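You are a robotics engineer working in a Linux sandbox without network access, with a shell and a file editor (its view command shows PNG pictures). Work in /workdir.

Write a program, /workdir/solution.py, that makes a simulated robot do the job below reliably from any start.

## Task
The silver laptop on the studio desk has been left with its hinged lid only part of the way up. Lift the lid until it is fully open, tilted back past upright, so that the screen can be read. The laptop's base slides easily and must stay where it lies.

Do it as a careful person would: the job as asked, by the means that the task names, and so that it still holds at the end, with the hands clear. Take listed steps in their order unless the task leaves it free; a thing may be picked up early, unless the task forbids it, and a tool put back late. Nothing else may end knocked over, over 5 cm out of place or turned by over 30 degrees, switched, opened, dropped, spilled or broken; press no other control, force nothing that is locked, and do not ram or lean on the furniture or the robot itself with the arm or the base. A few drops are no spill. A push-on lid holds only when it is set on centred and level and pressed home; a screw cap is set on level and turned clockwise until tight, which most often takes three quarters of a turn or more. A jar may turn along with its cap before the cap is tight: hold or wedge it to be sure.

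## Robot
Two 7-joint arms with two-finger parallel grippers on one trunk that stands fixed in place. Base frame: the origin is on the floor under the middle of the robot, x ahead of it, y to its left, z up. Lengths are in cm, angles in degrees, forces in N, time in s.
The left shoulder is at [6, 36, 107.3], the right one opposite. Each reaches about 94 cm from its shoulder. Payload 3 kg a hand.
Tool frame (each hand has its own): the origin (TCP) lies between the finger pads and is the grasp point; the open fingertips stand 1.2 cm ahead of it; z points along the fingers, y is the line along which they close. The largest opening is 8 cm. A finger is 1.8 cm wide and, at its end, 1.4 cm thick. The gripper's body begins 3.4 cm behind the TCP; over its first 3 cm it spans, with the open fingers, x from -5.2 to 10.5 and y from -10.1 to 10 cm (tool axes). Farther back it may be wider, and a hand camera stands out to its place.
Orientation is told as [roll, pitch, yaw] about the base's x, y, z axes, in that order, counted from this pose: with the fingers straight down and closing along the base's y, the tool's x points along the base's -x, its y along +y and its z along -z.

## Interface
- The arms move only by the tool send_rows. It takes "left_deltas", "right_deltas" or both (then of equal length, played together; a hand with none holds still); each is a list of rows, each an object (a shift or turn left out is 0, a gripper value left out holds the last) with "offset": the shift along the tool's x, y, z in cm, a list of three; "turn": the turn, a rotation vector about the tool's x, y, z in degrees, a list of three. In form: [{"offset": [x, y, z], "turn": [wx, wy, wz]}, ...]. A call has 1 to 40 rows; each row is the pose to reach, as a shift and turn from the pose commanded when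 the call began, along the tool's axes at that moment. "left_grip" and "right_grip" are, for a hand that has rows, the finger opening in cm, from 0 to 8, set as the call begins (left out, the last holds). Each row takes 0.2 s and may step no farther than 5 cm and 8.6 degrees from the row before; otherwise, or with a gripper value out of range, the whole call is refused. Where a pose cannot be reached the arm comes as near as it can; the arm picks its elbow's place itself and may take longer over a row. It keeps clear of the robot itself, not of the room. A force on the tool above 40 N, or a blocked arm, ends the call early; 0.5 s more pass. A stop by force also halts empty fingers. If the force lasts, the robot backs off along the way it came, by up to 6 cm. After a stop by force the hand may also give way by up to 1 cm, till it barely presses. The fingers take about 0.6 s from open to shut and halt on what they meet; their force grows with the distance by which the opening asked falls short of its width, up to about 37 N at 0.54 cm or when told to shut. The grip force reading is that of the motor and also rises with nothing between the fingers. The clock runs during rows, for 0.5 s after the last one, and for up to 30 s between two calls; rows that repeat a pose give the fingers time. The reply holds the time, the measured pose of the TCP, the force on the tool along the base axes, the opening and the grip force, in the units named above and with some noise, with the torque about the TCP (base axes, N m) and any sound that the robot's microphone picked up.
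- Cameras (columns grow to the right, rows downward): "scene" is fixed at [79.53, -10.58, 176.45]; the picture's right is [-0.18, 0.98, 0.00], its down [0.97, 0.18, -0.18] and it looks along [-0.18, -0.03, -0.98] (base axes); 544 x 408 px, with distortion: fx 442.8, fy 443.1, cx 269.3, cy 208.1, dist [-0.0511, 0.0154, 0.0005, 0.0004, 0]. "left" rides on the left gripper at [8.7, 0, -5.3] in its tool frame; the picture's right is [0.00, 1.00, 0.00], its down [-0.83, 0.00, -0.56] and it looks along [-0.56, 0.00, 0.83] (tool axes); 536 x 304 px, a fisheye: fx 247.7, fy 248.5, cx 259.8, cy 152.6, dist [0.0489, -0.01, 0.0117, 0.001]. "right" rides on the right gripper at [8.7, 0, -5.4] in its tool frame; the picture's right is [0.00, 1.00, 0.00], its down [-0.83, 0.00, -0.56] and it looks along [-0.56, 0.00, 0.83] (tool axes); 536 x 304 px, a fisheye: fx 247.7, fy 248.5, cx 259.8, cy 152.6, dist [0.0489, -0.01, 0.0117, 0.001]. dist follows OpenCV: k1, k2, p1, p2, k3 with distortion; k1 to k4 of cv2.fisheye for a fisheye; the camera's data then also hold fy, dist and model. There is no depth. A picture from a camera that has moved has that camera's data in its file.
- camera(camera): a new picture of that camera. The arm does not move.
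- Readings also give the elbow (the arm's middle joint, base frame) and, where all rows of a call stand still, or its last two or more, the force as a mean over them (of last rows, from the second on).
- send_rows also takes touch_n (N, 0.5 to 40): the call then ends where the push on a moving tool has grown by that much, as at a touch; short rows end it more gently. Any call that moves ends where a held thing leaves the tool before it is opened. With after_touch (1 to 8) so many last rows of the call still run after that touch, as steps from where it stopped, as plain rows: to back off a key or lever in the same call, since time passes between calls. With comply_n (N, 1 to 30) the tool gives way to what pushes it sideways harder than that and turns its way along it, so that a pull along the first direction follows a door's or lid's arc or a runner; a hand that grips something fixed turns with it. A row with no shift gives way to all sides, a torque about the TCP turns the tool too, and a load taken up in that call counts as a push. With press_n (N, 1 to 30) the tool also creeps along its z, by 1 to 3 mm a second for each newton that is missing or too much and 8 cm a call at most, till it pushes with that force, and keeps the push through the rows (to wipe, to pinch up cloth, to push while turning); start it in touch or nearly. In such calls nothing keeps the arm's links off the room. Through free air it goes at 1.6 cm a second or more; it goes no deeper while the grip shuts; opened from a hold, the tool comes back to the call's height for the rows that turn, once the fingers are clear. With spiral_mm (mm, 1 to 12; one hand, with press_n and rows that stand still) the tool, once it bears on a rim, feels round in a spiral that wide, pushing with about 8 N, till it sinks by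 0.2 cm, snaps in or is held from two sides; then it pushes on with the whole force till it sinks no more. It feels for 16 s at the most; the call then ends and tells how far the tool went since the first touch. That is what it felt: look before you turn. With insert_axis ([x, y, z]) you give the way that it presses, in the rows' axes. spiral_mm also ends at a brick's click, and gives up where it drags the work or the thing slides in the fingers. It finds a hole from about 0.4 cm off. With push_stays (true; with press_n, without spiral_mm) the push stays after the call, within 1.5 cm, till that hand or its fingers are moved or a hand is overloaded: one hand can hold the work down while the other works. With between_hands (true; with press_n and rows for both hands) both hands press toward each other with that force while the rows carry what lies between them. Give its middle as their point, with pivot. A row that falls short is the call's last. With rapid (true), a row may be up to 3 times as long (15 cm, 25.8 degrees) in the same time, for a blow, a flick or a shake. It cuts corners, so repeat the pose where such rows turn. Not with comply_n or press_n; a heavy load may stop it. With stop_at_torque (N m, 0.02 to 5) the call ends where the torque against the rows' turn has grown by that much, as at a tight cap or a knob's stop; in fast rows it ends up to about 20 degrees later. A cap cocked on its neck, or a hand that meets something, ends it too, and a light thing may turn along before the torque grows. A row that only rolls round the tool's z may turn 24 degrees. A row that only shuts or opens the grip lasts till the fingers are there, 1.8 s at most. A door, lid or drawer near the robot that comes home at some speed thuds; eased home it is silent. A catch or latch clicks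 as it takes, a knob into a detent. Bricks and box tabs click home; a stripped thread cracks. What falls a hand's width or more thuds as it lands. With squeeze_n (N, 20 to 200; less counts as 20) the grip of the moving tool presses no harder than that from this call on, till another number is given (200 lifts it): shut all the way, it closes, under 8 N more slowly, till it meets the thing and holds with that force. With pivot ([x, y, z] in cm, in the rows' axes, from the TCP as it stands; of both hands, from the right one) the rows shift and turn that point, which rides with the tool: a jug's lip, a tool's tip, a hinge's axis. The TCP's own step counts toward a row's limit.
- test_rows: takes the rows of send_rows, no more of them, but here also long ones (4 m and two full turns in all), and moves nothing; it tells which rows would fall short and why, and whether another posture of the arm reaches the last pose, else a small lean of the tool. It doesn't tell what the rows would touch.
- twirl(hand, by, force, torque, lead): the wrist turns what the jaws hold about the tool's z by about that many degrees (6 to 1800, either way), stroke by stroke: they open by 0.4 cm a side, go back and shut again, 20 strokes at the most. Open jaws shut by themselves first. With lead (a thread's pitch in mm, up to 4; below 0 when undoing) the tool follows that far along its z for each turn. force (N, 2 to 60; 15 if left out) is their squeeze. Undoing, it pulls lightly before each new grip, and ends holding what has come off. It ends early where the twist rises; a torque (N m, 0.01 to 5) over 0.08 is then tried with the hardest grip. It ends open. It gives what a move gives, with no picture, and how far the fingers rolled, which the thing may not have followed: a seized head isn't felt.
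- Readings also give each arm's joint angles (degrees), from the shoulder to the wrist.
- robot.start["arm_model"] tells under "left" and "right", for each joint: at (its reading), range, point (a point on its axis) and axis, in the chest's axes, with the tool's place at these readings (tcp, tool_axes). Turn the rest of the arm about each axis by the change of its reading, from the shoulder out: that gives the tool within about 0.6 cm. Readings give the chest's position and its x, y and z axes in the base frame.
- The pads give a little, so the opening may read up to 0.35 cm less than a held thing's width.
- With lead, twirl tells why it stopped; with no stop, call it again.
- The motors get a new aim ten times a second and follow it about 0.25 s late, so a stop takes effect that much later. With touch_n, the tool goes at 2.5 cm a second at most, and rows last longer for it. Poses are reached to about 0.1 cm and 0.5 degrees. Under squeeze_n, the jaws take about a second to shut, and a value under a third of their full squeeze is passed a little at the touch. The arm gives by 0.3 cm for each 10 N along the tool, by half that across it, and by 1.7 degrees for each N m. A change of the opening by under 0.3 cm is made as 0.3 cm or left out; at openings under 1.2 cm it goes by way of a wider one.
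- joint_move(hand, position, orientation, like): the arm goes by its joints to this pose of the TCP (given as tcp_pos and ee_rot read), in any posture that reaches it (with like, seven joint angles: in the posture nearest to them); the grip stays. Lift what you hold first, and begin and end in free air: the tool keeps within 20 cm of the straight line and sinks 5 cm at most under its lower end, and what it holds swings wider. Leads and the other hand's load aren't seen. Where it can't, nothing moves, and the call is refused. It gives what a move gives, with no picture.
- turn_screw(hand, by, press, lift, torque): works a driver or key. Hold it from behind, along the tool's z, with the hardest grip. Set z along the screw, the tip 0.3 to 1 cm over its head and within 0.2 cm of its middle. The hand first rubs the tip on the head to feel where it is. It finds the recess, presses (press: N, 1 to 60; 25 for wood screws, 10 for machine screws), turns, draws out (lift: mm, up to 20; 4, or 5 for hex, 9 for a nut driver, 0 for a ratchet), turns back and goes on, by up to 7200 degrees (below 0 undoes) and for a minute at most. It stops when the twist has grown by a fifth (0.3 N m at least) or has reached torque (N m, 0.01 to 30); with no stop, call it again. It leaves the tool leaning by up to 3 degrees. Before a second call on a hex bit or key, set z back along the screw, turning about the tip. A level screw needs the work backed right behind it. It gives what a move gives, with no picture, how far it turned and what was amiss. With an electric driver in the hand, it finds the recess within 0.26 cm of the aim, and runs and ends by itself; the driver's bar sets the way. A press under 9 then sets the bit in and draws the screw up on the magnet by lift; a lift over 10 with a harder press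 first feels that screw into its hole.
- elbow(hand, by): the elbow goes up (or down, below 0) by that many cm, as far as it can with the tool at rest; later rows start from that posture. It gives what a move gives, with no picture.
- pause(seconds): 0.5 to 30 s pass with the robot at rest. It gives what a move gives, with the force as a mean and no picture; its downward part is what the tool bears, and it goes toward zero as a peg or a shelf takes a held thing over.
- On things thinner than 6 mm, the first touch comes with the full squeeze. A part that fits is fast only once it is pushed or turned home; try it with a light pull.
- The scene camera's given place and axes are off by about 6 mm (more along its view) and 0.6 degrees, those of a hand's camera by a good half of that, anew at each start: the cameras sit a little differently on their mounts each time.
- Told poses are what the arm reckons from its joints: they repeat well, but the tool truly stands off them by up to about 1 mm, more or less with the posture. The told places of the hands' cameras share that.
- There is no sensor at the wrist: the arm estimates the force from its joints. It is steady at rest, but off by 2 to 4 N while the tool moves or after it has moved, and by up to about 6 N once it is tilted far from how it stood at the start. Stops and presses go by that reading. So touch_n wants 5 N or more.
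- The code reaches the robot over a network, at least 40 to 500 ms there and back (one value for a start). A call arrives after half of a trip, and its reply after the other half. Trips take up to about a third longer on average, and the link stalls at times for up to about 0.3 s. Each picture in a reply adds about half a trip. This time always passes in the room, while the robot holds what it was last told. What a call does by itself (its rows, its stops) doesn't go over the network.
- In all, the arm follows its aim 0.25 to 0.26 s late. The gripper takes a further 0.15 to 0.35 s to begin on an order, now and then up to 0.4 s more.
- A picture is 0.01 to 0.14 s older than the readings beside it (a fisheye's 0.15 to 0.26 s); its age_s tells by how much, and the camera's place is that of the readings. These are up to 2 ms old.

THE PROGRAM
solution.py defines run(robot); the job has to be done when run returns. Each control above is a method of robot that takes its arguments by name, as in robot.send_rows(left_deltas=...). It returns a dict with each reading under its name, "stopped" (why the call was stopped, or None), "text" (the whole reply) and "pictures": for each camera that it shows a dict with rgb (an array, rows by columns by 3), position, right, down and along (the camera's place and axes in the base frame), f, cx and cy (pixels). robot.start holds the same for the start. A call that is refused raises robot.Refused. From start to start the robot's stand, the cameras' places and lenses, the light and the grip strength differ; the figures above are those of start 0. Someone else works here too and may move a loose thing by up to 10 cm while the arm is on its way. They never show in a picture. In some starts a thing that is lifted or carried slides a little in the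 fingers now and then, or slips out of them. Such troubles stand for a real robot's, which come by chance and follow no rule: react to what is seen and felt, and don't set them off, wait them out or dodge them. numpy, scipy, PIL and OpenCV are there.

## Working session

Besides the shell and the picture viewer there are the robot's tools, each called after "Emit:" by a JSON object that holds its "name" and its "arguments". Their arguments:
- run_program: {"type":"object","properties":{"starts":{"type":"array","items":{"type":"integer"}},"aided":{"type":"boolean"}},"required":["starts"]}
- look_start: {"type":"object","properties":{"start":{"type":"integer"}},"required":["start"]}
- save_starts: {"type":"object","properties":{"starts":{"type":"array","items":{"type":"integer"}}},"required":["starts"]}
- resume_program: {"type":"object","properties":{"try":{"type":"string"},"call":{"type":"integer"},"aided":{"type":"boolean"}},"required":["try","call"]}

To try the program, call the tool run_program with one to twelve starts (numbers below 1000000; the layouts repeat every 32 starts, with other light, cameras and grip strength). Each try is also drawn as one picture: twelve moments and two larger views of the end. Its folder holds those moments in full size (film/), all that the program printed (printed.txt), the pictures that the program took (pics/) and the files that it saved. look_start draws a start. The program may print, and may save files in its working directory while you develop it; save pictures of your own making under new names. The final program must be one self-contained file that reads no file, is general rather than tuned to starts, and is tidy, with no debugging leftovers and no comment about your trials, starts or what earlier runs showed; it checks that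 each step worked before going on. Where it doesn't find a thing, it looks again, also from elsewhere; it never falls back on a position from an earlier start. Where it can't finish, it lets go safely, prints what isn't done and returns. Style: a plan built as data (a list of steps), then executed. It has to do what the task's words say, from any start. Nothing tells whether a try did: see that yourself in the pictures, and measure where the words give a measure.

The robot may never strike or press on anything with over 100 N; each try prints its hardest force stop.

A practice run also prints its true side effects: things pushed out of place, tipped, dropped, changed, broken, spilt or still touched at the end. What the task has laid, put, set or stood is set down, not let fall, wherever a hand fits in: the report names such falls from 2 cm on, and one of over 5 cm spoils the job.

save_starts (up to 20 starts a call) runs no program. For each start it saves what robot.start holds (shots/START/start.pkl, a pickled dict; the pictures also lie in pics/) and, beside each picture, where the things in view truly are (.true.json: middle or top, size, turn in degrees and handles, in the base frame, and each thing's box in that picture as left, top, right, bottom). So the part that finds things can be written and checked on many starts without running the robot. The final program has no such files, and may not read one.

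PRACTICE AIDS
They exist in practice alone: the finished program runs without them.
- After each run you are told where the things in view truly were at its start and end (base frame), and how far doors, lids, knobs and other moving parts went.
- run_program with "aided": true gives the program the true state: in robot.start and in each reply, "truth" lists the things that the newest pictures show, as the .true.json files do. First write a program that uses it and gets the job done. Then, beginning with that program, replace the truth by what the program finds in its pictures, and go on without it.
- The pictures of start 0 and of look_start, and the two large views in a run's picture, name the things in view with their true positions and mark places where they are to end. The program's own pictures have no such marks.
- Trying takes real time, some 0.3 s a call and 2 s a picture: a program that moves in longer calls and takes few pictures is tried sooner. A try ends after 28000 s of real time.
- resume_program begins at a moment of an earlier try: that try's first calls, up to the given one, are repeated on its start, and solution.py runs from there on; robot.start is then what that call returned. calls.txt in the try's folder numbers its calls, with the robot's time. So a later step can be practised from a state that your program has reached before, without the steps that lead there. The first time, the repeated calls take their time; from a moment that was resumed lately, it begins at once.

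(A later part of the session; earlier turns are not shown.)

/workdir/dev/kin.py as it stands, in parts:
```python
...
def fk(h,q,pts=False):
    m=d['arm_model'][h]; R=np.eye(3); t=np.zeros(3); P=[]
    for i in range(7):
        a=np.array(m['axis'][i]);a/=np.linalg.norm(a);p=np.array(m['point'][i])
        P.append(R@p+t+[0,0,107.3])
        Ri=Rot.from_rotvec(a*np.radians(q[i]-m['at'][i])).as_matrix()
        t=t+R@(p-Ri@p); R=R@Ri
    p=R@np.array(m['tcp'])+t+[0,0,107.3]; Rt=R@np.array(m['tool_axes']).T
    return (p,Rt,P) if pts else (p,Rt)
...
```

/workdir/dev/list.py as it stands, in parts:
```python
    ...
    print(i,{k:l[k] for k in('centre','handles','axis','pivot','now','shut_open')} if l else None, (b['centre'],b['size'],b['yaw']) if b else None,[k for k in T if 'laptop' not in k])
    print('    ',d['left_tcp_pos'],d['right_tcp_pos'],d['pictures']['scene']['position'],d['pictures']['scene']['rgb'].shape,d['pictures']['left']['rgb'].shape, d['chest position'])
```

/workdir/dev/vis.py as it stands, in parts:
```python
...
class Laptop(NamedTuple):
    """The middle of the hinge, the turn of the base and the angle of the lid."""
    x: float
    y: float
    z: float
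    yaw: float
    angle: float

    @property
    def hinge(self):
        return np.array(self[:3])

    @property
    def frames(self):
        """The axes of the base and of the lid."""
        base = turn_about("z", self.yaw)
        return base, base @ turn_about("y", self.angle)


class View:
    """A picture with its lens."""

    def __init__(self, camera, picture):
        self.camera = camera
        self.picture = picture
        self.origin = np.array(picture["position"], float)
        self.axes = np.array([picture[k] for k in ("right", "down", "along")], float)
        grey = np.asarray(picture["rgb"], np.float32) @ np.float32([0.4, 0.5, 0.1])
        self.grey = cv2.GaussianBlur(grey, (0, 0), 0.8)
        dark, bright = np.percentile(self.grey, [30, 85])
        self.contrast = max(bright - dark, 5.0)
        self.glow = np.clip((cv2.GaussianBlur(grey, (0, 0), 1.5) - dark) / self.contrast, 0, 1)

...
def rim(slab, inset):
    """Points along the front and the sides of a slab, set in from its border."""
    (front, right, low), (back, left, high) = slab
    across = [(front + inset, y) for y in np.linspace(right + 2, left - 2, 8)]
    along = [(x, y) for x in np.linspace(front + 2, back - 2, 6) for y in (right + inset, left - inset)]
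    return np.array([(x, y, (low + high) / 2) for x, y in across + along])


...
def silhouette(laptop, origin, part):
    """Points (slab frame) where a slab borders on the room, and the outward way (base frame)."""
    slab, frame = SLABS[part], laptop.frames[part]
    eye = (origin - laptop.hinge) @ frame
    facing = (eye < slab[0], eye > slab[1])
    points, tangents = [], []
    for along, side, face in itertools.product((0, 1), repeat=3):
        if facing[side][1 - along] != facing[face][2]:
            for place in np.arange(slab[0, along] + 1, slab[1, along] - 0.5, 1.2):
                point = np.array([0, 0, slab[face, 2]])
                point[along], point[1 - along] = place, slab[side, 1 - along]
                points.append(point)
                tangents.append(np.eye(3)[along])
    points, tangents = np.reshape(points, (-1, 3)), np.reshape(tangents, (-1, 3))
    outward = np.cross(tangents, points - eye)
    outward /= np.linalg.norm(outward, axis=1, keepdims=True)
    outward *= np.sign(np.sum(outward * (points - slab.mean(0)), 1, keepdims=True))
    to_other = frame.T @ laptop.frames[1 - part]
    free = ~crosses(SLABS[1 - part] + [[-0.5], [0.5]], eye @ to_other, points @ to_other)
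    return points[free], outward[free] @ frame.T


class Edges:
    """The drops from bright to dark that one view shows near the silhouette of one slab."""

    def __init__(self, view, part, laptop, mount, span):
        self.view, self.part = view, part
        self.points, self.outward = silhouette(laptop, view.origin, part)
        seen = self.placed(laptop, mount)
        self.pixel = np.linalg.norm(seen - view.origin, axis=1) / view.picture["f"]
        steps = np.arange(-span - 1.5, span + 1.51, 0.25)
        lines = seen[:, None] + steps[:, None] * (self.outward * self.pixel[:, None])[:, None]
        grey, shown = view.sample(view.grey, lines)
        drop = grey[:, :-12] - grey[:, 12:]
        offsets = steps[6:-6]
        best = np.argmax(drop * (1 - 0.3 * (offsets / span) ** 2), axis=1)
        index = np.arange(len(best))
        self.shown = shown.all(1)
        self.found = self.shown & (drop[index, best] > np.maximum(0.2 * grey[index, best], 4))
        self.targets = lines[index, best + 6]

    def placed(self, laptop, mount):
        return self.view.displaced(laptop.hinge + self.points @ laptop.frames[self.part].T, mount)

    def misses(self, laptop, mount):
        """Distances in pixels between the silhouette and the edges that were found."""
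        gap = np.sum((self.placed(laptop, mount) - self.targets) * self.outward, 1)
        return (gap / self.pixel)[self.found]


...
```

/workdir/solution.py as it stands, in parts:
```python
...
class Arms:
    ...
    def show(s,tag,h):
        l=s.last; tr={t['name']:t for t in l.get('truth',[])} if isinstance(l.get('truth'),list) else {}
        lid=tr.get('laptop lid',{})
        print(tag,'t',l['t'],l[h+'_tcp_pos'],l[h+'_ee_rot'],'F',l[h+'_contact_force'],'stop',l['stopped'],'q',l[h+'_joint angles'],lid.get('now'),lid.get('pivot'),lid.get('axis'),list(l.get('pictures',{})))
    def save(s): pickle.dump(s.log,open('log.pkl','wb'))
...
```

View /workdir/dev/b.png

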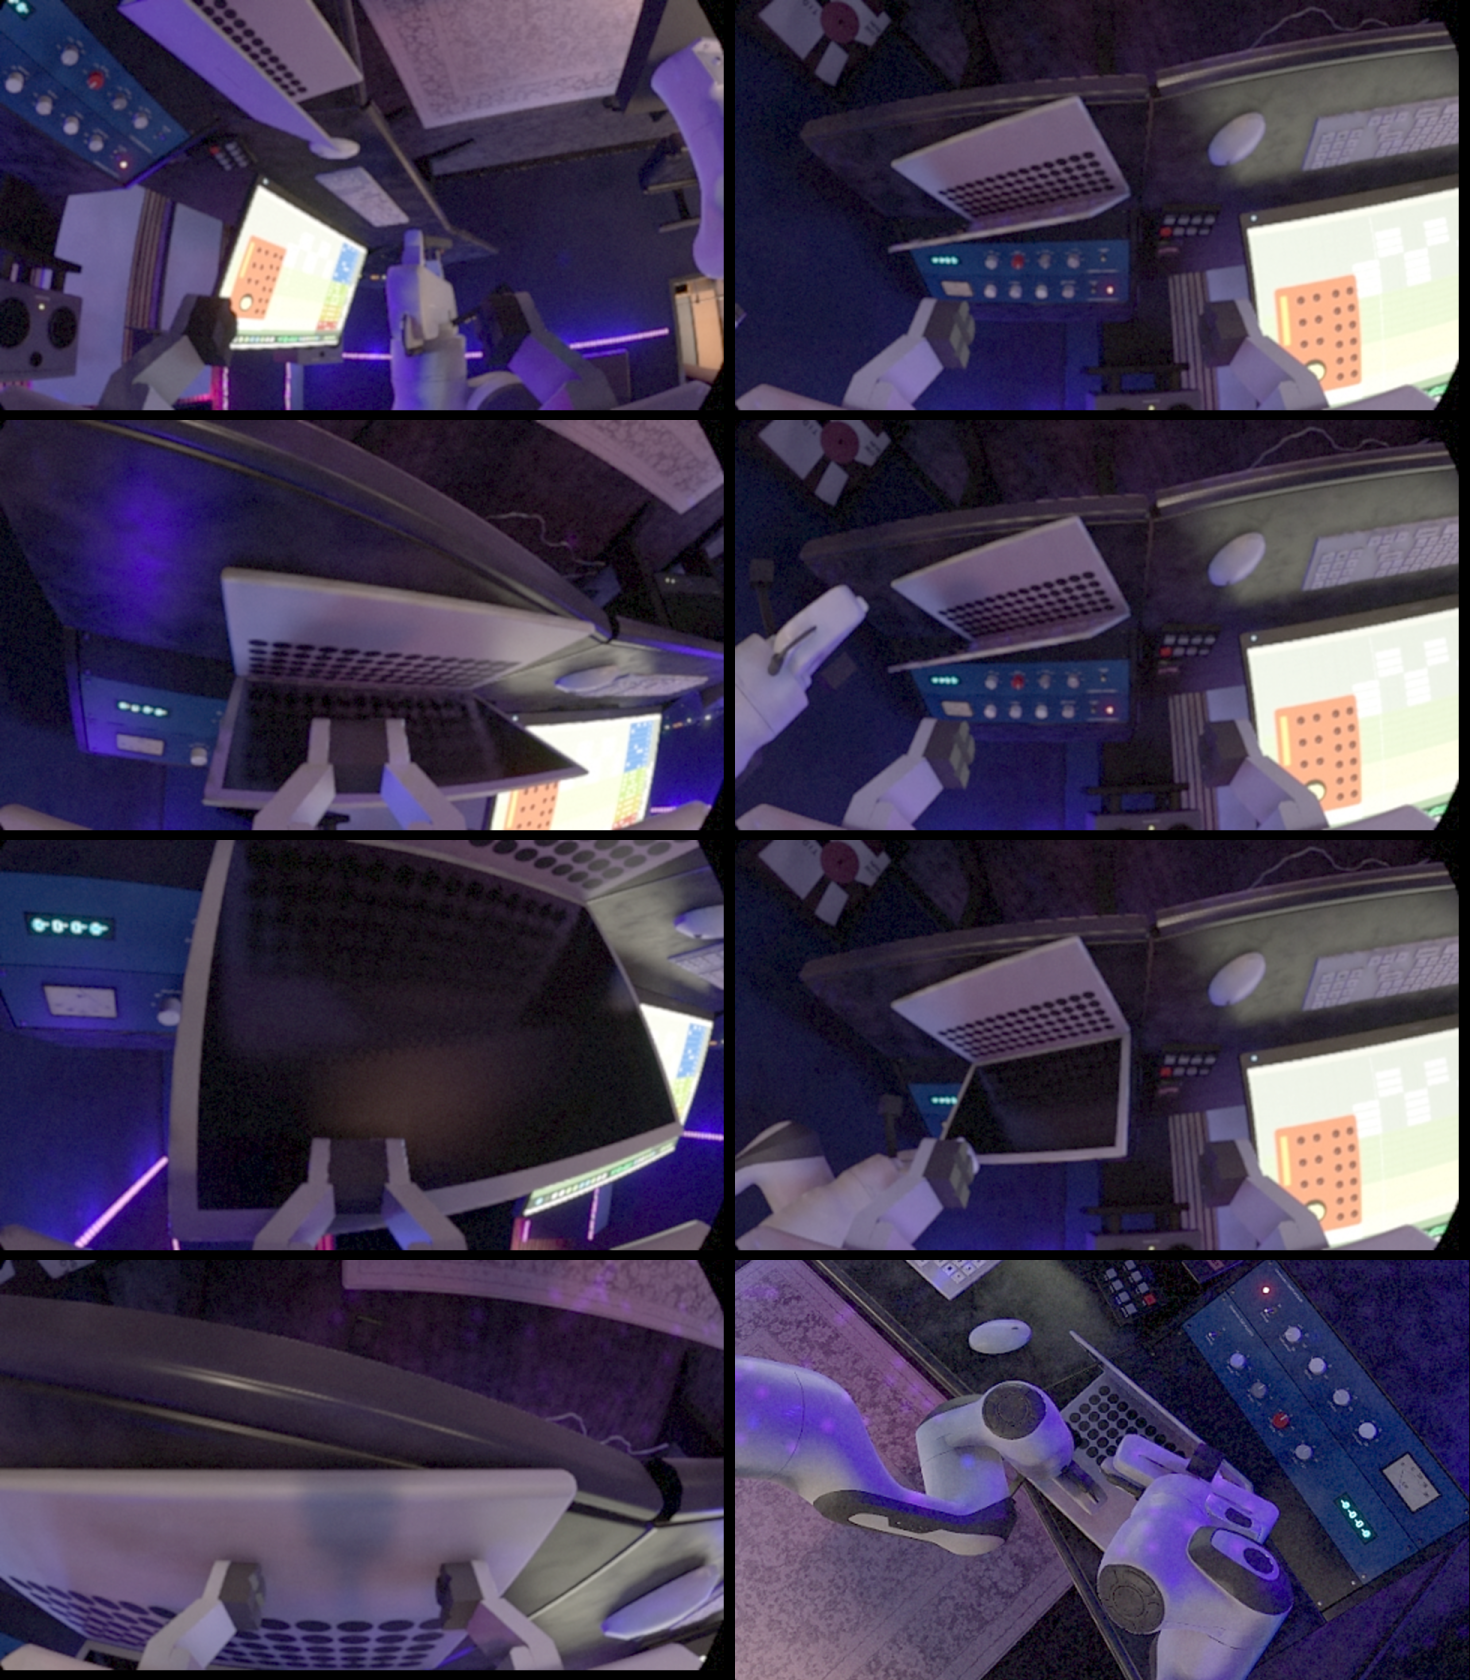

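```bash
cd /workdir; cat > dev/main.py <<'E'
"""Opens the laptop's lid all the way and leaves its base where it lies.

A model of two hinged slabs is fitted to the pictures. One hand slips its shut fingers under
the lid and carries it along its arc. As soon as the lid leaves room, the other hand holds the
palm rest down, and the lid is eased on until the hinge's stop is felt.
Lengths are in cm, angles in degrees and forces in N.
"""
import itertools
from typing import NamedTuple

import cv2
import numpy as np
from scipy.ndimage import map_coordinates
from scipy.optimize import least_squares
from scipy.spatial.transform import Rotation

# The laptop as two slabs (low and high corner). Their frame sits on the middle of the hinge:
# x to the back, y along the hinge, z up. The lid's slab is given as it lies when shut.
BASE, LID = 0, 1
SLABS = np.array([[[-21.25, -15.5, -1.4], [0.25, 15.5, -0.4]],
                  [[-21.25, -15.5, -0.3], [0.25, 15.5, 0.3]]])

# Where the hinge is looked for: the part of a desk top that lies before the robot.
SEARCH_BOX = np.array([[60, -40, 68], [105, 40, 88]])
SEARCH_YAWS = range(-36, 37, 6)
SEARCH_ANGLES = range(15, 136, 8)

# How far a camera may sit from its told place and axes.
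MOUNT_ERROR = {"scene": (0.7, 0.6), "left": (0.35, 0.35), "right": (0.35, 0.35)}
FINGER_SLOPE = 0.26             # farther down in its picture a hand camera sees its own fingers
GOOD_FIT, LEAST_FIT = 0.75, 0.5  # shares of the silhouette that agree with the pictures

SIDE = {"left": 1, "right": -1}
REACH = 92.5
MAX_ROWS = 40
FINGERS_DOWN = np.diag([-1.0, 1.0, -1.0])
FINGERTIP = np.array([0.0, 0.0, 1.2])
LIFTING_CORNER = np.array([-0.9, 0.0, 1.2])

# Places of a hand, as (position, dip of the fingers, inward turn), told for the left hand.
SURVEYS = (((48, 26, 118), 80, 20), ((56, 16, 120), 70, 5), ((46, 36, 114), 70, 35))  # base frame
LOOKOUT = ((-29, 22, 34), 67, 22)                                                     # laptop frame
BEFORE_PALM_REST = ((-23.5, 12, 12), 80, 0)
ON_PALM_REST = ((-17.5, 9, -0.4), 80, 0)

LIFT_RADIUS = 19.2          # from the hinge to the lifting fingertip
LIFT_OFFSETS = (9, 11, 13)  # from the lid's middle toward the lifting arm; the least that is in reach
HOOK_GAP = 7                # the fingers go in this many degrees under the lid
ROOMY_ANGLE = 70            # from here on a hand fits on the palm rest
OPEN_ANGLE = 100            # a stop counts as the hinge's only beyond this angle
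WIDEST_ANGLE = 126
HOLD_FORCE = 15
STOP_FORCE = 6
ATTEMPTS = 5


class Setback(Exception):
    """A step did not work out."""


def turn_about(axes, degrees):
    return Rotation.from_euler(axes, degrees, degrees=True).as_matrix()


class Laptop(NamedTuple):
    """The middle of the hinge, the turn of the base and the angle of the lid."""
    x: float
    y: float
    z: float
    yaw: float
    angle: float

    @property
    def hinge(self):
        return np.array(self[:3])

    @property
    def frames(self):
        """The axes of the base and of the lid."""
        return turn_about("z", self.yaw), turn_about("yz", [self.angle, self.yaw])

    def lies_near(self, other, distance, turn):
        return np.linalg.norm(self.hinge - other.hinge) < distance and abs(self.yaw - other.yaw) < turn


# ---------------------------------------------------------------- seeing

class View:
    """A picture with its lens."""

    def __init__(self, camera, picture):
        self.camera = camera
        self.picture = picture
        self.origin = np.array(picture["position"], float)
        self.axes = np.array([picture[key] for key in ("right", "down", "along")], float)
        grey = np.asarray(picture["rgb"], np.float32) @ np.float32([0.4, 0.5, 0.1])
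        self.grey = cv2.GaussianBlur(grey, (0, 0), 0.8)
        dark, bright = np.percentile(self.grey, [30, 85])
        self.glow = np.clip((cv2.GaussianBlur(grey, (0, 0), 1.5) - dark) / max(bright - dark, 5), 0, 1)

    def project(self, points):
        """The column and row of each point, and whether the picture shows it."""
        x, y, z = np.moveaxis((points - self.origin) @ self.axes.T, -1, 0)
        shown = z > 1
        x, y = x / np.maximum(z, 1), y / np.maximum(z, 1)
        r = np.hypot(x, y) + 1e-9
        if self.picture.get("model") == "fisheye":
            t = np.arctan(r)
            gain = t / r * np.polyval([*self.picture["dist"][::-1], 1], t * t)
            u, v = x * gain, y * gain
            shown &= t < 1.1
        else:
            k1, k2, p1, p2, k3 = self.picture.get("dist", np.zeros(5))
            gain = np.polyval([k3, k2, k1, 1], r * r)
            u = x * gain + 2 * p1 * x * y + p2 * (r * r + 2 * x * x)
            v = y * gain + 2 * p2 * x * y + p1 * (r * r + 2 * y * y)
            shown &= r < 1.2
        if self.camera in SIDE:
            shown &= y < FINGER_SLOPE
        col = self.picture["cx"] + self.picture["f"] * u
        row = self.picture["cy"] + self.picture.get("fy", self.picture["f"]) * v
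        rows, cols = self.grey.shape
        return col, row, shown & (col >= 0) & (col <= cols - 1) & (row >= 0) & (row <= rows - 1)

    def sample(self, image, points):
        col, row, shown = self.project(points)
        return map_coordinates(image, [row, col], order=1, mode="nearest"), shown

    def displaced(self, points, mount):
        """The points as they appear to this camera, given the error of its mount."""
        shift, turn = mount[:3] @ self.axes, np.radians(mount[3:]) @ self.axes
        return points + shift + np.cross(turn, points - self.origin)


def rim(slab, inset):
    """Points along the front and the sides of a slab, set in from its border."""
    (front, right, low), (back, left, high) = slab
    across = [(front + inset, y) for y in np.linspace(right + 2, left - 2, 8)]
    along = [(x, y) for x in np.linspace(front + 2, back - 2, 6) for y in (right + inset, left - inset)]
    return np.array([(x, y, (low + high) / 2) for x, y in across + along])


def search(views):
    """For each angle of the lid, the place on a 1 cm grid where both slabs stand out brightest."""
    below, above = np.array([30, 30, 3]), np.array([30, 30, 25])
    size = SEARCH_BOX[1] - SEARCH_BOX[0]
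    grid = SEARCH_BOX[0] - below + np.moveaxis(np.indices(below + size + above), 0, -1)
    glow = sum(np.where(shown, value, np.float32(0.3))
               for value, shown in (view.sample(view.glow, grid) for view in views))

    def total(points):
        corners = np.rint(points + below).astype(int)
        return sum(glow[i:i + size[0], j:j + size[1], k:k + size[2]] for i, j, k in corners)

    def standing_out(part, yaw, angle):
        frame = Laptop(0, 0, 0, yaw, angle).frames[part]
        return total(rim(SLABS[part], 0.8) @ frame.T) - total(rim(SLABS[part], -1.5) @ frame.T)

    bases = np.array([standing_out(BASE, yaw, 0) for yaw in SEARCH_YAWS])
    for angle in SEARCH_ANGLES:
        score = bases + [standing_out(LID, yaw, angle) for yaw in SEARCH_YAWS]
        turn, *cell = np.unravel_index(score.argmax(), score.shape)
        yield Laptop(*(SEARCH_BOX[0] + cell), SEARCH_YAWS[turn], angle)


def crosses(slab, eye, points):
    """Whether the sight lines from the eye through the points meet the slab, all in its frame."""
    with np.errstate(divide="ignore", invalid="ignore"):
        steps = (slab[:, None] - eye) / (points - eye)
    return steps.min(0).max(1) < steps.max(0).min(1)


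def silhouette(laptop, origin, part):
    """Points (slab frame) where a slab borders on the room, and the outward way (base frame)."""
    slab, frames = SLABS[part], laptop.frames
    eye = (origin - laptop.hinge) @ frames[part]
    facing = (eye < slab[0], eye > slab[1])
    points, tangents = [], []
    for along, side, face in itertools.product((0, 1), repeat=3):
        if facing[side][1 - along] != facing[face][2]:
            for place in np.arange(slab[0, along] + 1, slab[1, along] - 0.5, 1.2):
                point = np.array([0, 0, slab[face, 2]])
                point[along], point[1 - along] = place, slab[side, 1 - along]
                points.append(point)
                tangents.append(np.eye(3)[along])
    points, tangents = np.reshape(points, (-1, 3)), np.reshape(tangents, (-1, 3))
    outward = np.cross(tangents, points - eye)
    outward /= np.linalg.norm(outward, axis=1, keepdims=True)
    outward *= np.sign(np.sum(outward * (points - slab.mean(0)), 1, keepdims=True))
    to_other = frames[part].T @ frames[1 - part]
    free = ~np.any([crosses(SLABS[1 - part], eye @ to_other, (points + gap * outward) @ to_other)
                    for gap in (0.05, 0.6)], axis=0)
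    return points[free], outward[free] @ frames[part].T


class Edges:
    """The drops from bright to dark that one view shows near the silhouette of one slab."""

    def __init__(self, view, part, laptop, mount, span):
        self.view, self.part = view, part
        self.points, self.outward = silhouette(laptop, view.origin, part)
        seen = self.placed(laptop.hinge, laptop.frames, mount)
        self.pixel = np.maximum(np.linalg.norm(seen - view.origin, axis=1) / view.picture["f"], 0.1)
        steps = np.arange(-span - 1.5, span + 1.6, 0.25)
        lines = seen[:, None] + steps[:, None] * (self.outward * self.pixel[:, None])[:, None]
        grey, shown = view.sample(view.grey, lines)
        drop = grey[:, :-12] - grey[:, 12:]
        best = np.argmax(drop * (1 - 0.3 * (steps[6:-6] / span) ** 2), axis=1)
        each = np.arange(len(best))
        self.shown = shown.all(1)
        self.found = self.shown & (drop[each, best] > np.maximum(0.2 * grey[each, best], 4))
        self.targets = lines[each, best + 6]

    def placed(self, hinge, frames, mount):
        return self.view.displaced(hinge + self.points @ frames[self.part].T, mount)

    def misses(self, hinge, frames, mount):
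        """The distances, in pixels, between the silhouette and the edges that were found."""
        gaps = np.sum((self.placed(hinge, frames, mount) - self.targets) * self.outward, 1)
        return (gaps / self.pixel)[self.found]


def refine(views, guess):
    """Fits the laptop, and with it the cameras' mounts, to the edges near a guess.

    Returns the share of the silhouette that agrees, for the poorer slab, and the laptop.
    """
    spread = np.concatenate([np.repeat(MOUNT_ERROR[view.camera], 3) for view in views])

    def unpack(values):
        return Laptop(*values[:5]), dict(zip(views, values[5:].reshape(-1, 6)))

    def misses(values, edges):
        laptop, mounts = unpack(values)
        hinge, frames = laptop.hinge, laptop.frames
        return [e.misses(hinge, frames, mounts[e.view]) for e in edges]

    def residuals(values, edges, scale):
        gaps = np.concatenate(misses(values, edges)) / scale
        damped = scale * np.sign(gaps) * np.sqrt(np.log1p(gaps ** 2))
        return np.concatenate([damped / 2, values[5:] / spread, (values[:5] - guess) / 20])

    values = np.concatenate([guess, np.zeros(len(spread))])
    for span in (12, 8, 5, 3, 3):
        laptop, mounts = unpack(values)
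        edges = [Edges(view, part, laptop, mounts[view], span) for view in views for part in (BASE, LID)]
        values = least_squares(residuals, values, args=(edges, span / 3), max_nfev=8).x
    agreeing, shown = np.zeros(2), np.zeros(2)
    for e, gaps in zip(edges, misses(values, edges)):
        agreeing[e.part] += np.sum(np.abs(gaps) < 1.5)
        shown[e.part] += e.shown.sum()
    return np.min(agreeing / np.maximum(shown, 40)), unpack(values)[0]


def locate(pictures, expected=None):
    """The laptop that the pictures show, or None."""
    views = [View(camera, picture) for camera, picture in pictures.items()]
    fits = [refine(views, expected)] if expected else []
    if not fits or fits[0][0] < GOOD_FIT:
        fits += [refine(views, guess) for guess in search(views)]
    agreement, laptop = max(fits)
    return laptop if agreement >= LEAST_FIT else None


# ---------------------------------------------------------------- moving

def hand_pose(hand, position, dip, inward, laptop=None, point=np.zeros(3)):
    """The TCP and the axes that bring a point of the tool to a place told for the left hand."""
    position = np.multiply(position, [1, SIDE[hand], 1])
    axes = turn_about("yz", [dip - 90, -SIDE[hand] * inward]) @ FINGERS_DOWN
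    if laptop:
        position, axes = laptop.hinge + laptop.frames[BASE] @ position, laptop.frames[BASE] @ axes
    return position - axes @ point, axes


class Arms:
    """Moves the hands through poses in the base frame and keeps the latest readings."""

    def __init__(self, robot):
        self.robot = robot
        self.readings = robot.start

    def pose(self, hand):
        return (np.array(self.readings[f"{hand}_tcp_pos"], float),
                turn_about("xyz", self.readings[f"{hand}_ee_rot"]) @ FINGERS_DOWN)

    def shifted(self, hand, shift):
        position, axes = self.pose(hand)
        return position + shift, axes

    def force(self, hand):
        return np.array(self.readings[f"{hand}_contact_force"], float)

    def shoulder(self, hand):
        return np.add(self.readings["chest position"], self.robot.start["arm_model"][hand]["point"][0])

    def pictures(self, cameras):
        return {camera: self.robot.camera(camera=camera)["pictures"][camera] for camera in cameras}

    def rows(self, hand, path, step):
        """Rows along straight lines through the poses of the path."""
        origin, frame = self.pose(hand)
        rows = []
        for (start, axes), (end, end_axes) in zip([(origin, frame), *path], path):
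            turn = Rotation.from_matrix(axes.T @ end_axes).as_rotvec()
            count = int(max(np.linalg.norm(end - start) / step, np.degrees(np.linalg.norm(turn)) / 5)) + 1
            for share in np.arange(1, count + 1) / count:
                turned = Rotation.from_matrix(frame.T @ axes) * Rotation.from_rotvec(share * turn)
                rows.append({"offset": ((start + share * (end - start) - origin) @ frame).tolist(),
                             "turn": turned.as_rotvec(degrees=True).tolist()})
        return rows

    def send(self, paths, step=3.0, rest=0, **options):
        """Plays the hands' paths together. Returns whether the call was stopped early."""
        rows = {hand: self.rows(hand, path, step) for hand, path in paths.items()}
        count = max(map(len, rows.values())) + rest
        if count > MAX_ROWS:
            raise Setback("a move is too long for one call")
        deltas = {f"{hand}_deltas": r + r[-1:] * (count - len(r)) for hand, r in rows.items()}
        self.readings = self.robot.send_rows(**deltas, **options)
        return bool(self.readings["stopped"])

    def check_arrived(self, hand, pose):
        gap = np.linalg.norm(self.pose(hand)[0] - pose[0])
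        if gap > 1.5:
            raise Setback(f"the {hand} hand ended {gap:.1f} cm from its aim")

    def move(self, paths, **options):
        """Plays paths that have to be followed to their ends."""
        if self.send(paths, **options):
            raise Setback(f"a move was stopped ({self.readings['stopped']})")
        for hand, path in paths.items():
            self.check_arrived(hand, path[-1])


# ---------------------------------------------------------------- the job

class Job:
    """What is known of the laptop, and the steps of the plan. Each step checks its own result."""

    def __init__(self, robot):
        self.arms = Arms(robot)
        self.laptop = None      # as last measured with the hands off it
        self.home = None        # as it lay when it was first touched
        self.lifter = self.holder = None
        self.offset = None      # of the lifting fingers from the lid's middle
        self.stop = None        # the angle at which the hinge's stop was felt
        self.engaged = set()    # the hands that are at the laptop

    def lifting_pose(self, angle, back=0.0):
        """The pose that has the fingertip on the lid's arc, or drawn back level from there."""
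        tip = turn_about("y", angle) @ [-LIFT_RADIUS, self.offset, 0] - [back, 0, 0]
        dip = np.interp(angle, [34, 100], [48, 30]) + back
        return hand_pose(self.lifter, tip, dip, 15, self.laptop, LIFTING_CORNER)

    def finger_angle(self):
        """The angle on the lid's arc at which the lifting fingertip stands."""
        position, axes = self.arms.pose(self.lifter)
        x, _, z = (position + axes @ LIFTING_CORNER - self.laptop.hinge) @ self.laptop.frames[BASE]
        return np.degrees(np.arctan2(z, -x))

    def arc(self, end, pace):
        """The lifting hand's path from where it is toward an angle, as far as one call goes."""
        angles = np.arange(self.finger_angle() + pace, end + pace, pace)[:MAX_ROWS]
        return [self.lifting_pose(angle) for angle in angles]

    def look(self, cameras=("scene", *SIDE), expected=None):
        """Measures the laptop from where the hands are, with a second set of pictures if need be."""
        for _ in range(2):
            laptop = locate(self.arms.pictures(cameras), expected or self.laptop)
            if laptop:
                return laptop
        raise Setback("the pictures do not show the laptop clearly")

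    def go_to_lookouts(self, hands):
        self.arms.move({hand: [hand_pose(hand, *LOOKOUT, self.laptop)] for hand in hands}, rest=2)

    def find(self):
        for survey in (None, *SURVEYS):
            if survey:
                self.arms.move({hand: [hand_pose(hand, *survey)] for hand in SIDE}, rest=2)
            laptop = locate(self.arms.pictures(("scene", *SIDE)), self.laptop)
            if laptop:
                self.laptop = laptop
                return
        raise Setback("no view shows the laptop")

    def measure(self):
        for _ in range(3):
            self.go_to_lookouts(SIDE)
            before, self.laptop = self.laptop, self.look()
            if self.laptop.lies_near(before, 3, 8):
                return
        raise Setback("the laptop does not lie still")

    def share_out(self):
        """The nearer arm lifts, as close to the lid's middle as its reach allows."""
        self.lifter, self.holder = sorted(
            SIDE, key=lambda hand: np.linalg.norm(self.laptop.hinge - self.arms.shoulder(hand)))
        for self.offset in LIFT_OFFSETS:
            farthest, _ = self.lifting_pose(OPEN_ANGLE + 12)
            if np.linalg.norm(farthest - self.arms.shoulder(self.lifter)) < REACH:
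                return

    def approach(self):
        before_lid = self.lifting_pose(self.laptop.angle - HOOK_GAP, back=10)
        self.engaged.add(self.lifter)
        self.arms.move({self.lifter: [before_lid]}, rest=2, **{f"{self.lifter}_grip": 0})
        seen = self.look()
        if not seen.lies_near(self.laptop, 1.2, 3) or abs(seen.angle - self.laptop.angle) > 3:
            self.laptop = seen
            raise Setback("the laptop is no longer where it was measured")

    def hook(self):
        self.home = self.home or self.laptop
        self.arms.move({self.lifter: [self.lifting_pose(self.laptop.angle - HOOK_GAP)]}, step=0.5, touch_n=8)

    def lift(self):
        while self.finger_angle() < ROOMY_ANGLE - 3:
            self.arms.move({self.lifter: self.arc(ROOMY_ANGLE, 1.4)}, touch_n=10)
        expected = self.laptop._replace(angle=max(self.laptop.angle, self.finger_angle()))
        seen = self.look(("scene", self.holder), expected)
        if not seen.lies_near(self.laptop, 2, 4):
            raise Setback("the base has shifted")
        if abs(seen.angle - expected.angle) > 7:
            raise Setback(f"the lid stands at {seen.angle:.0f} degrees, not at {expected.angle:.0f}")

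    def hold(self):
        hand, up = self.holder, np.array([0.0, 0.0, 1.0])
        spot, axes = hand_pose(hand, *ON_PALM_REST, self.laptop, FINGERTIP)
        self.engaged.add(hand)
        way_in = [hand_pose(hand, *BEFORE_PALM_REST, self.laptop), (spot + 2.5 * up, axes)]
        self.arms.move({hand: way_in}, rest=2, **{f"{hand}_grip": 6})
        unloaded = self.arms.force(hand)[2]
        if not self.arms.send({hand: [(spot - 1.5 * up, axes)]}, step=0.14, touch_n=6):
            raise Setback("the palm rest was not felt")
        self.arms.send({hand: [self.arms.pose(hand)]}, rest=8, press_n=HOLD_FORCE, push_stays=True,
                       insert_axis=(-up @ axes).tolist())
        self.arms.check_arrived(hand, (spot, axes))
        if self.arms.force(hand)[2] - unloaded < HOLD_FORCE / 2:
            raise Setback("the hand does not bear on the palm rest")

    def push_to_stop(self):
        """Follows the arc, slowly past upright, until the lid resists twice at the same angle."""
        held_at, _ = self.arms.pose(self.holder)
        resisted_at = -np.inf
        for _ in range(10):
            angle = self.finger_angle()
            if angle > WIDEST_ANGLE - 1:
                break
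            path = self.arc(OPEN_ANGLE, 0.9) if angle < OPEN_ANGLE - 2 else self.arc(WIDEST_ANGLE, 0.33)
            resisted = self.arms.send({self.lifter: path}, touch_n=STOP_FORCE)
            if np.linalg.norm(self.arms.pose(self.holder)[0] - held_at) > 0.8:
                raise Setback("the base is moving under the holding hand")
            if not resisted:
                self.arms.check_arrived(self.lifter, path[-1])
            elif self.finger_angle() - resisted_at < 1:
                self.stop = self.finger_angle()
                return
            else:
                resisted_at = self.finger_angle()
        raise Setback("the hinge's stop was not felt")

    def withdraw(self):
        """Takes the lifting fingers off the lid, then the holding hand off the base, then both away."""
        if self.lifter in self.engaged:
            back = self.laptop.frames[BASE] @ [-6, 0, 0]
            self.arms.send({self.lifter: [self.arms.shifted(self.lifter, back)]}, step=1.5)
        if self.holder in self.engaged:
            self.arms.send({self.holder: [self.arms.shifted(self.holder, [0, 0, 1.5])]}, step=0.15)
            self.arms.send({self.holder: [hand_pose(self.holder, *BEFORE_PALM_REST, self.laptop)]}, step=2)
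        for hand in (self.holder, self.lifter):
            if hand in self.engaged:
                self.go_to_lookouts([hand])
                self.engaged.remove(hand)

    def verify(self):
        self.laptop = self.look(expected=self.laptop._replace(angle=self.stop))
        if self.laptop.angle < max(OPEN_ANGLE, self.stop - 3):
            raise Setback(f"the lid stands at only {self.laptop.angle:.0f} degrees")

    def report(self):
        print(f"The lid is open to its stop, at {self.laptop.angle:.0f} degrees.")
        shift = np.linalg.norm((self.laptop.hinge - self.home.hinge)[:2])
        turn = abs(self.laptop.yaw - self.home.yaw)
        kept = "The base stayed in place" if shift < 2 and turn < 5 else "Not done: keeping the base in place"
        print(f"{kept} (measured shift {shift:.1f} cm, turn {turn:.1f} degrees).")


PLAN = [
    ("find the laptop", Job.find),
    ("measure it from close by", Job.measure),
    ("choose the lifting and the holding hand", Job.share_out),
    ("bring the shut fingers before the lid", Job.approach),
    ("slip the fingertips under the lid", Job.hook),
    ("lift the lid clear of the palm rest", Job.lift),
    ("hold the base down", Job.hold),
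    ("ease the lid back to its stop", Job.push_to_stop),
    ("take the hands away", Job.withdraw),
    ("see that the lid stays open", Job.verify),
]


def run(robot):
    job = Job(robot)
    for _ in range(ATTEMPTS):
        try:
            for name, step in PLAN:
                step(job)
        except (Setback, robot.Refused) as trouble:
            print(f"Could not {name}: {trouble}.")
        else:
            job.report()
            return
        try:
            job.withdraw()
        except (Setback, robot.Refused) as trouble:
            print(f"Could not take the hands away: {trouble}.")
            break
    print("Not done: the lid is not known to be fully open.")
E
cat > dev/hook.py <<'E'


# ---- development logging
import pickle as _pk
_run, _locate, _refine = run, locate, refine
_LOG, _FITS = [], []
def refine(v, g):
    r = _refine(v, g); _FITS.append(r); return r
def locate(p, e=None):
    _FITS.clear(); r = _locate(p, e); _LOG.append((p, e, r))
    b = max(_FITS)
    print('  fit', list(p), len(_FITS), 'first %.2f best %.2f' % (_FITS[0][0], b[0]), np.round(b[1], 2).tolist()); return r
class _Spy:
    def __init__(s, r): s.r = r; s.start = r.start; s.Refused = r.Refused
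    def camera(s, **k): return s.r.camera(**k)
    def send_rows(s, **k):
        l = s.r.send_rows(**k); tr = {t['name']: t for t in l.get('truth', [])}; lid = tr.get('laptop lid', {}); b = tr.get('laptop', {})
        for h in SIDE:
            if h + '_deltas' in k:
                print('  %5.1f' % l['t'], h[0], len(k[h + '_deltas']), l[h + '_tcp_pos'], 'F', l[h + '_contact_force'], 'q', [round(a) for a in l[h + '_joint angles']], (l['stopped'] or '')[:18], lid.get('now', ''), lid.get('pivot', ''), b.get('centre', ''), b.get('yaw', ''))
        return l
def run(robot):
    try: _run(_Spy(robot))
    finally: _pk.dump(_LOG, open('looks.pkl', 'wb'))
E
cat > dev/tv3.py <<'E'
import sys,pickle,json,time; sys.path.insert(0,'dev')
from main import *
import main
np.set_printoptions(precision=2,suppress=True,linewidth=200)
E=[]
for i in range(32):
    d=pickle.load(open(f'shots/{i}/start.pkl','rb')); l=json.load(open(f'shots/{i}/pics/000_scene.true.json'))['things'][0]
    tr=np.array([l['pivot'][0],l['centre'][1],l['pivot'][2],0,l['now']])
    V=[View(c,p) for c,p in d['pictures'].items()]
    t=time.time(); F=[refine(V,g) for g in search(V)]; b=max(F); E.append(np.array(b[1])-tr)
    wrong=[f[0] for f in F if np.abs(np.array(f[1])-tr).max()>3]
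    print(i,E[-1],round(b[0],2),'right',len(F)-len(wrong),'best wrong',round(max(wrong),2),round(time.time()-t,1))
print(np.mean(E,0),np.std(E,0),np.abs(E).max(0))
E
OMP_NUM_THREADS=1 python3 dev/tv3.py; cat dev/main.py dev/hook.py > solution.py
```

```text
0 [ 0.1  -0.06 -0.42 -0.11 -0.25] 0.97 right 6 best wrong 0.76 3.9
1 [ 0.13  0.22 -0.49 -0.29 -0.09] 0.95 right 4 best wrong 0.87 3.8
2 [ 0.38 -0.15 -0.21  0.05 -0.17] 0.93 right 6 best wrong 0.82 4.0
3 [-0.08  0.05 -0.73  0.06  0.01] 0.96 right 4 best wrong 0.66 3.9
4 [-0.24  0.09  0.18  0.42 -0.15] 0.97 right 6 best wrong 0.82 3.9
5 [-0.06  0.21 -0.16  0.12 -0.28] 0.98 right 8 best wrong 0.82 3.6
6 [ 0.04 -0.24 -0.56 -0.26 -0.4 ] 0.98 right 6 best wrong 0.44 3.7
7 [ 0.02  0.07 -0.41 -0.02 -0.05] 0.98 right 7 best wrong 0.31 3.8
8 [-0.09 -0.31 -0.5  -0.12 -0.02] 1.0 right 6 best wrong 0.65 3.8
9 [-0.03  0.12 -0.56 -0.31  0.06] 0.98 right 6 best wrong 0.44 3.7
10 [ 0.36 -0.24 -0.11 -0.27 -0.46] 1.0 right 7 best wrong 0.23 3.6
11 [ 0.42  0.01 -0.22  0.06 -0.31] 0.97 right 5 best wrong 0.64 3.7
12 [-0.05 -0.09 -0.3  -0.5  -0.11] 1.0 right 6 best wrong 0.58 3.7
13 [-0.2  -0.25 -0.72  0.01 -0.26] 0.97 right 7 best wrong 0.43 3.8
14 [ 0.12  0.28 -0.33 -0.23 -0.07] 0.96 right 5 best wrong 0.6 3.9
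15 [ 0.28  0.34 -0.43 -0.22 -0.06] 0.97 right 6 best wrong 0.72 3.6
16 [ 0.12 -0.33 -0.38 -0.11 -0.25] 0.97 right 5 best wrong 0.58 3.5
17 [ 0.22 -0.35 -0.73 -0.03 -0.09] 0.95 right 6 best wrong 0.86 3.6
18 [-0.22  0.17 -0.33 -0.02  0.03] 0.96 right 5 best wrong 0.72 3.7
19 [-0.02  0.41 -0.36 -0.12 -0.2 ] 0.98 right 8 best wrong 0.44 3.6
20 [-0.26  0.28  0.02  0.11 -0.17] 1.0 right 6 best wrong 0.44 3.6
21 [-0.12 -0.07 -0.01  0.14 -0.23] 0.96 right 8 best wrong 0.81 3.8
22 [-0.02 -0.13 -0.66 -0.15  0.21] 1.0 right 7 best wrong 0.8 4.0
23 [ 0.12  0.   -0.47 -0.53  0.04] 1.0 right 4 best wrong 0.86 4.0
24 [ 0.01  0.11 -0.47 -0.47  0.08] 0.96 right 8 best wrong 0.36 3.9
25 [ 0.28 -0.17  0.03 -0.13 -0.04] 0.98 right 6 best wrong 0.84 3.8
26 [-0.34  0.57 -0.11 -0.12  0.01] 0.96 right 5 best wrong 0.7 3.8
27 [ 0.29  0.16 -0.39 -0.08 -0.16] 0.98 right 7 best wrong 0.68 3.9
28 [ 0.06 -0.2   0.02 -0.36 -0.  ] 1.0 right 5 best wrong 0.6 3.7
29 [ 0.25  0.19 -0.91 -0.24 -0.16] 0.99 right 5 best wrong 0.57 3.7
30 [ 0.18 -0.01 -0.33 -0.38 -0.02] 0.96 right 9 best wrong 0.39 3.7
31 [ 0.25  0.52 -0.55  0.32 -0.12] 0.94 right 6 best wrong 0.86 3.7
[ 0.06  0.04 -0.36 -0.12 -0.11] [0.2  0.24 0.25 0.22 0.14] [0.42 0.57 0.91 0.53 0.46]
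```

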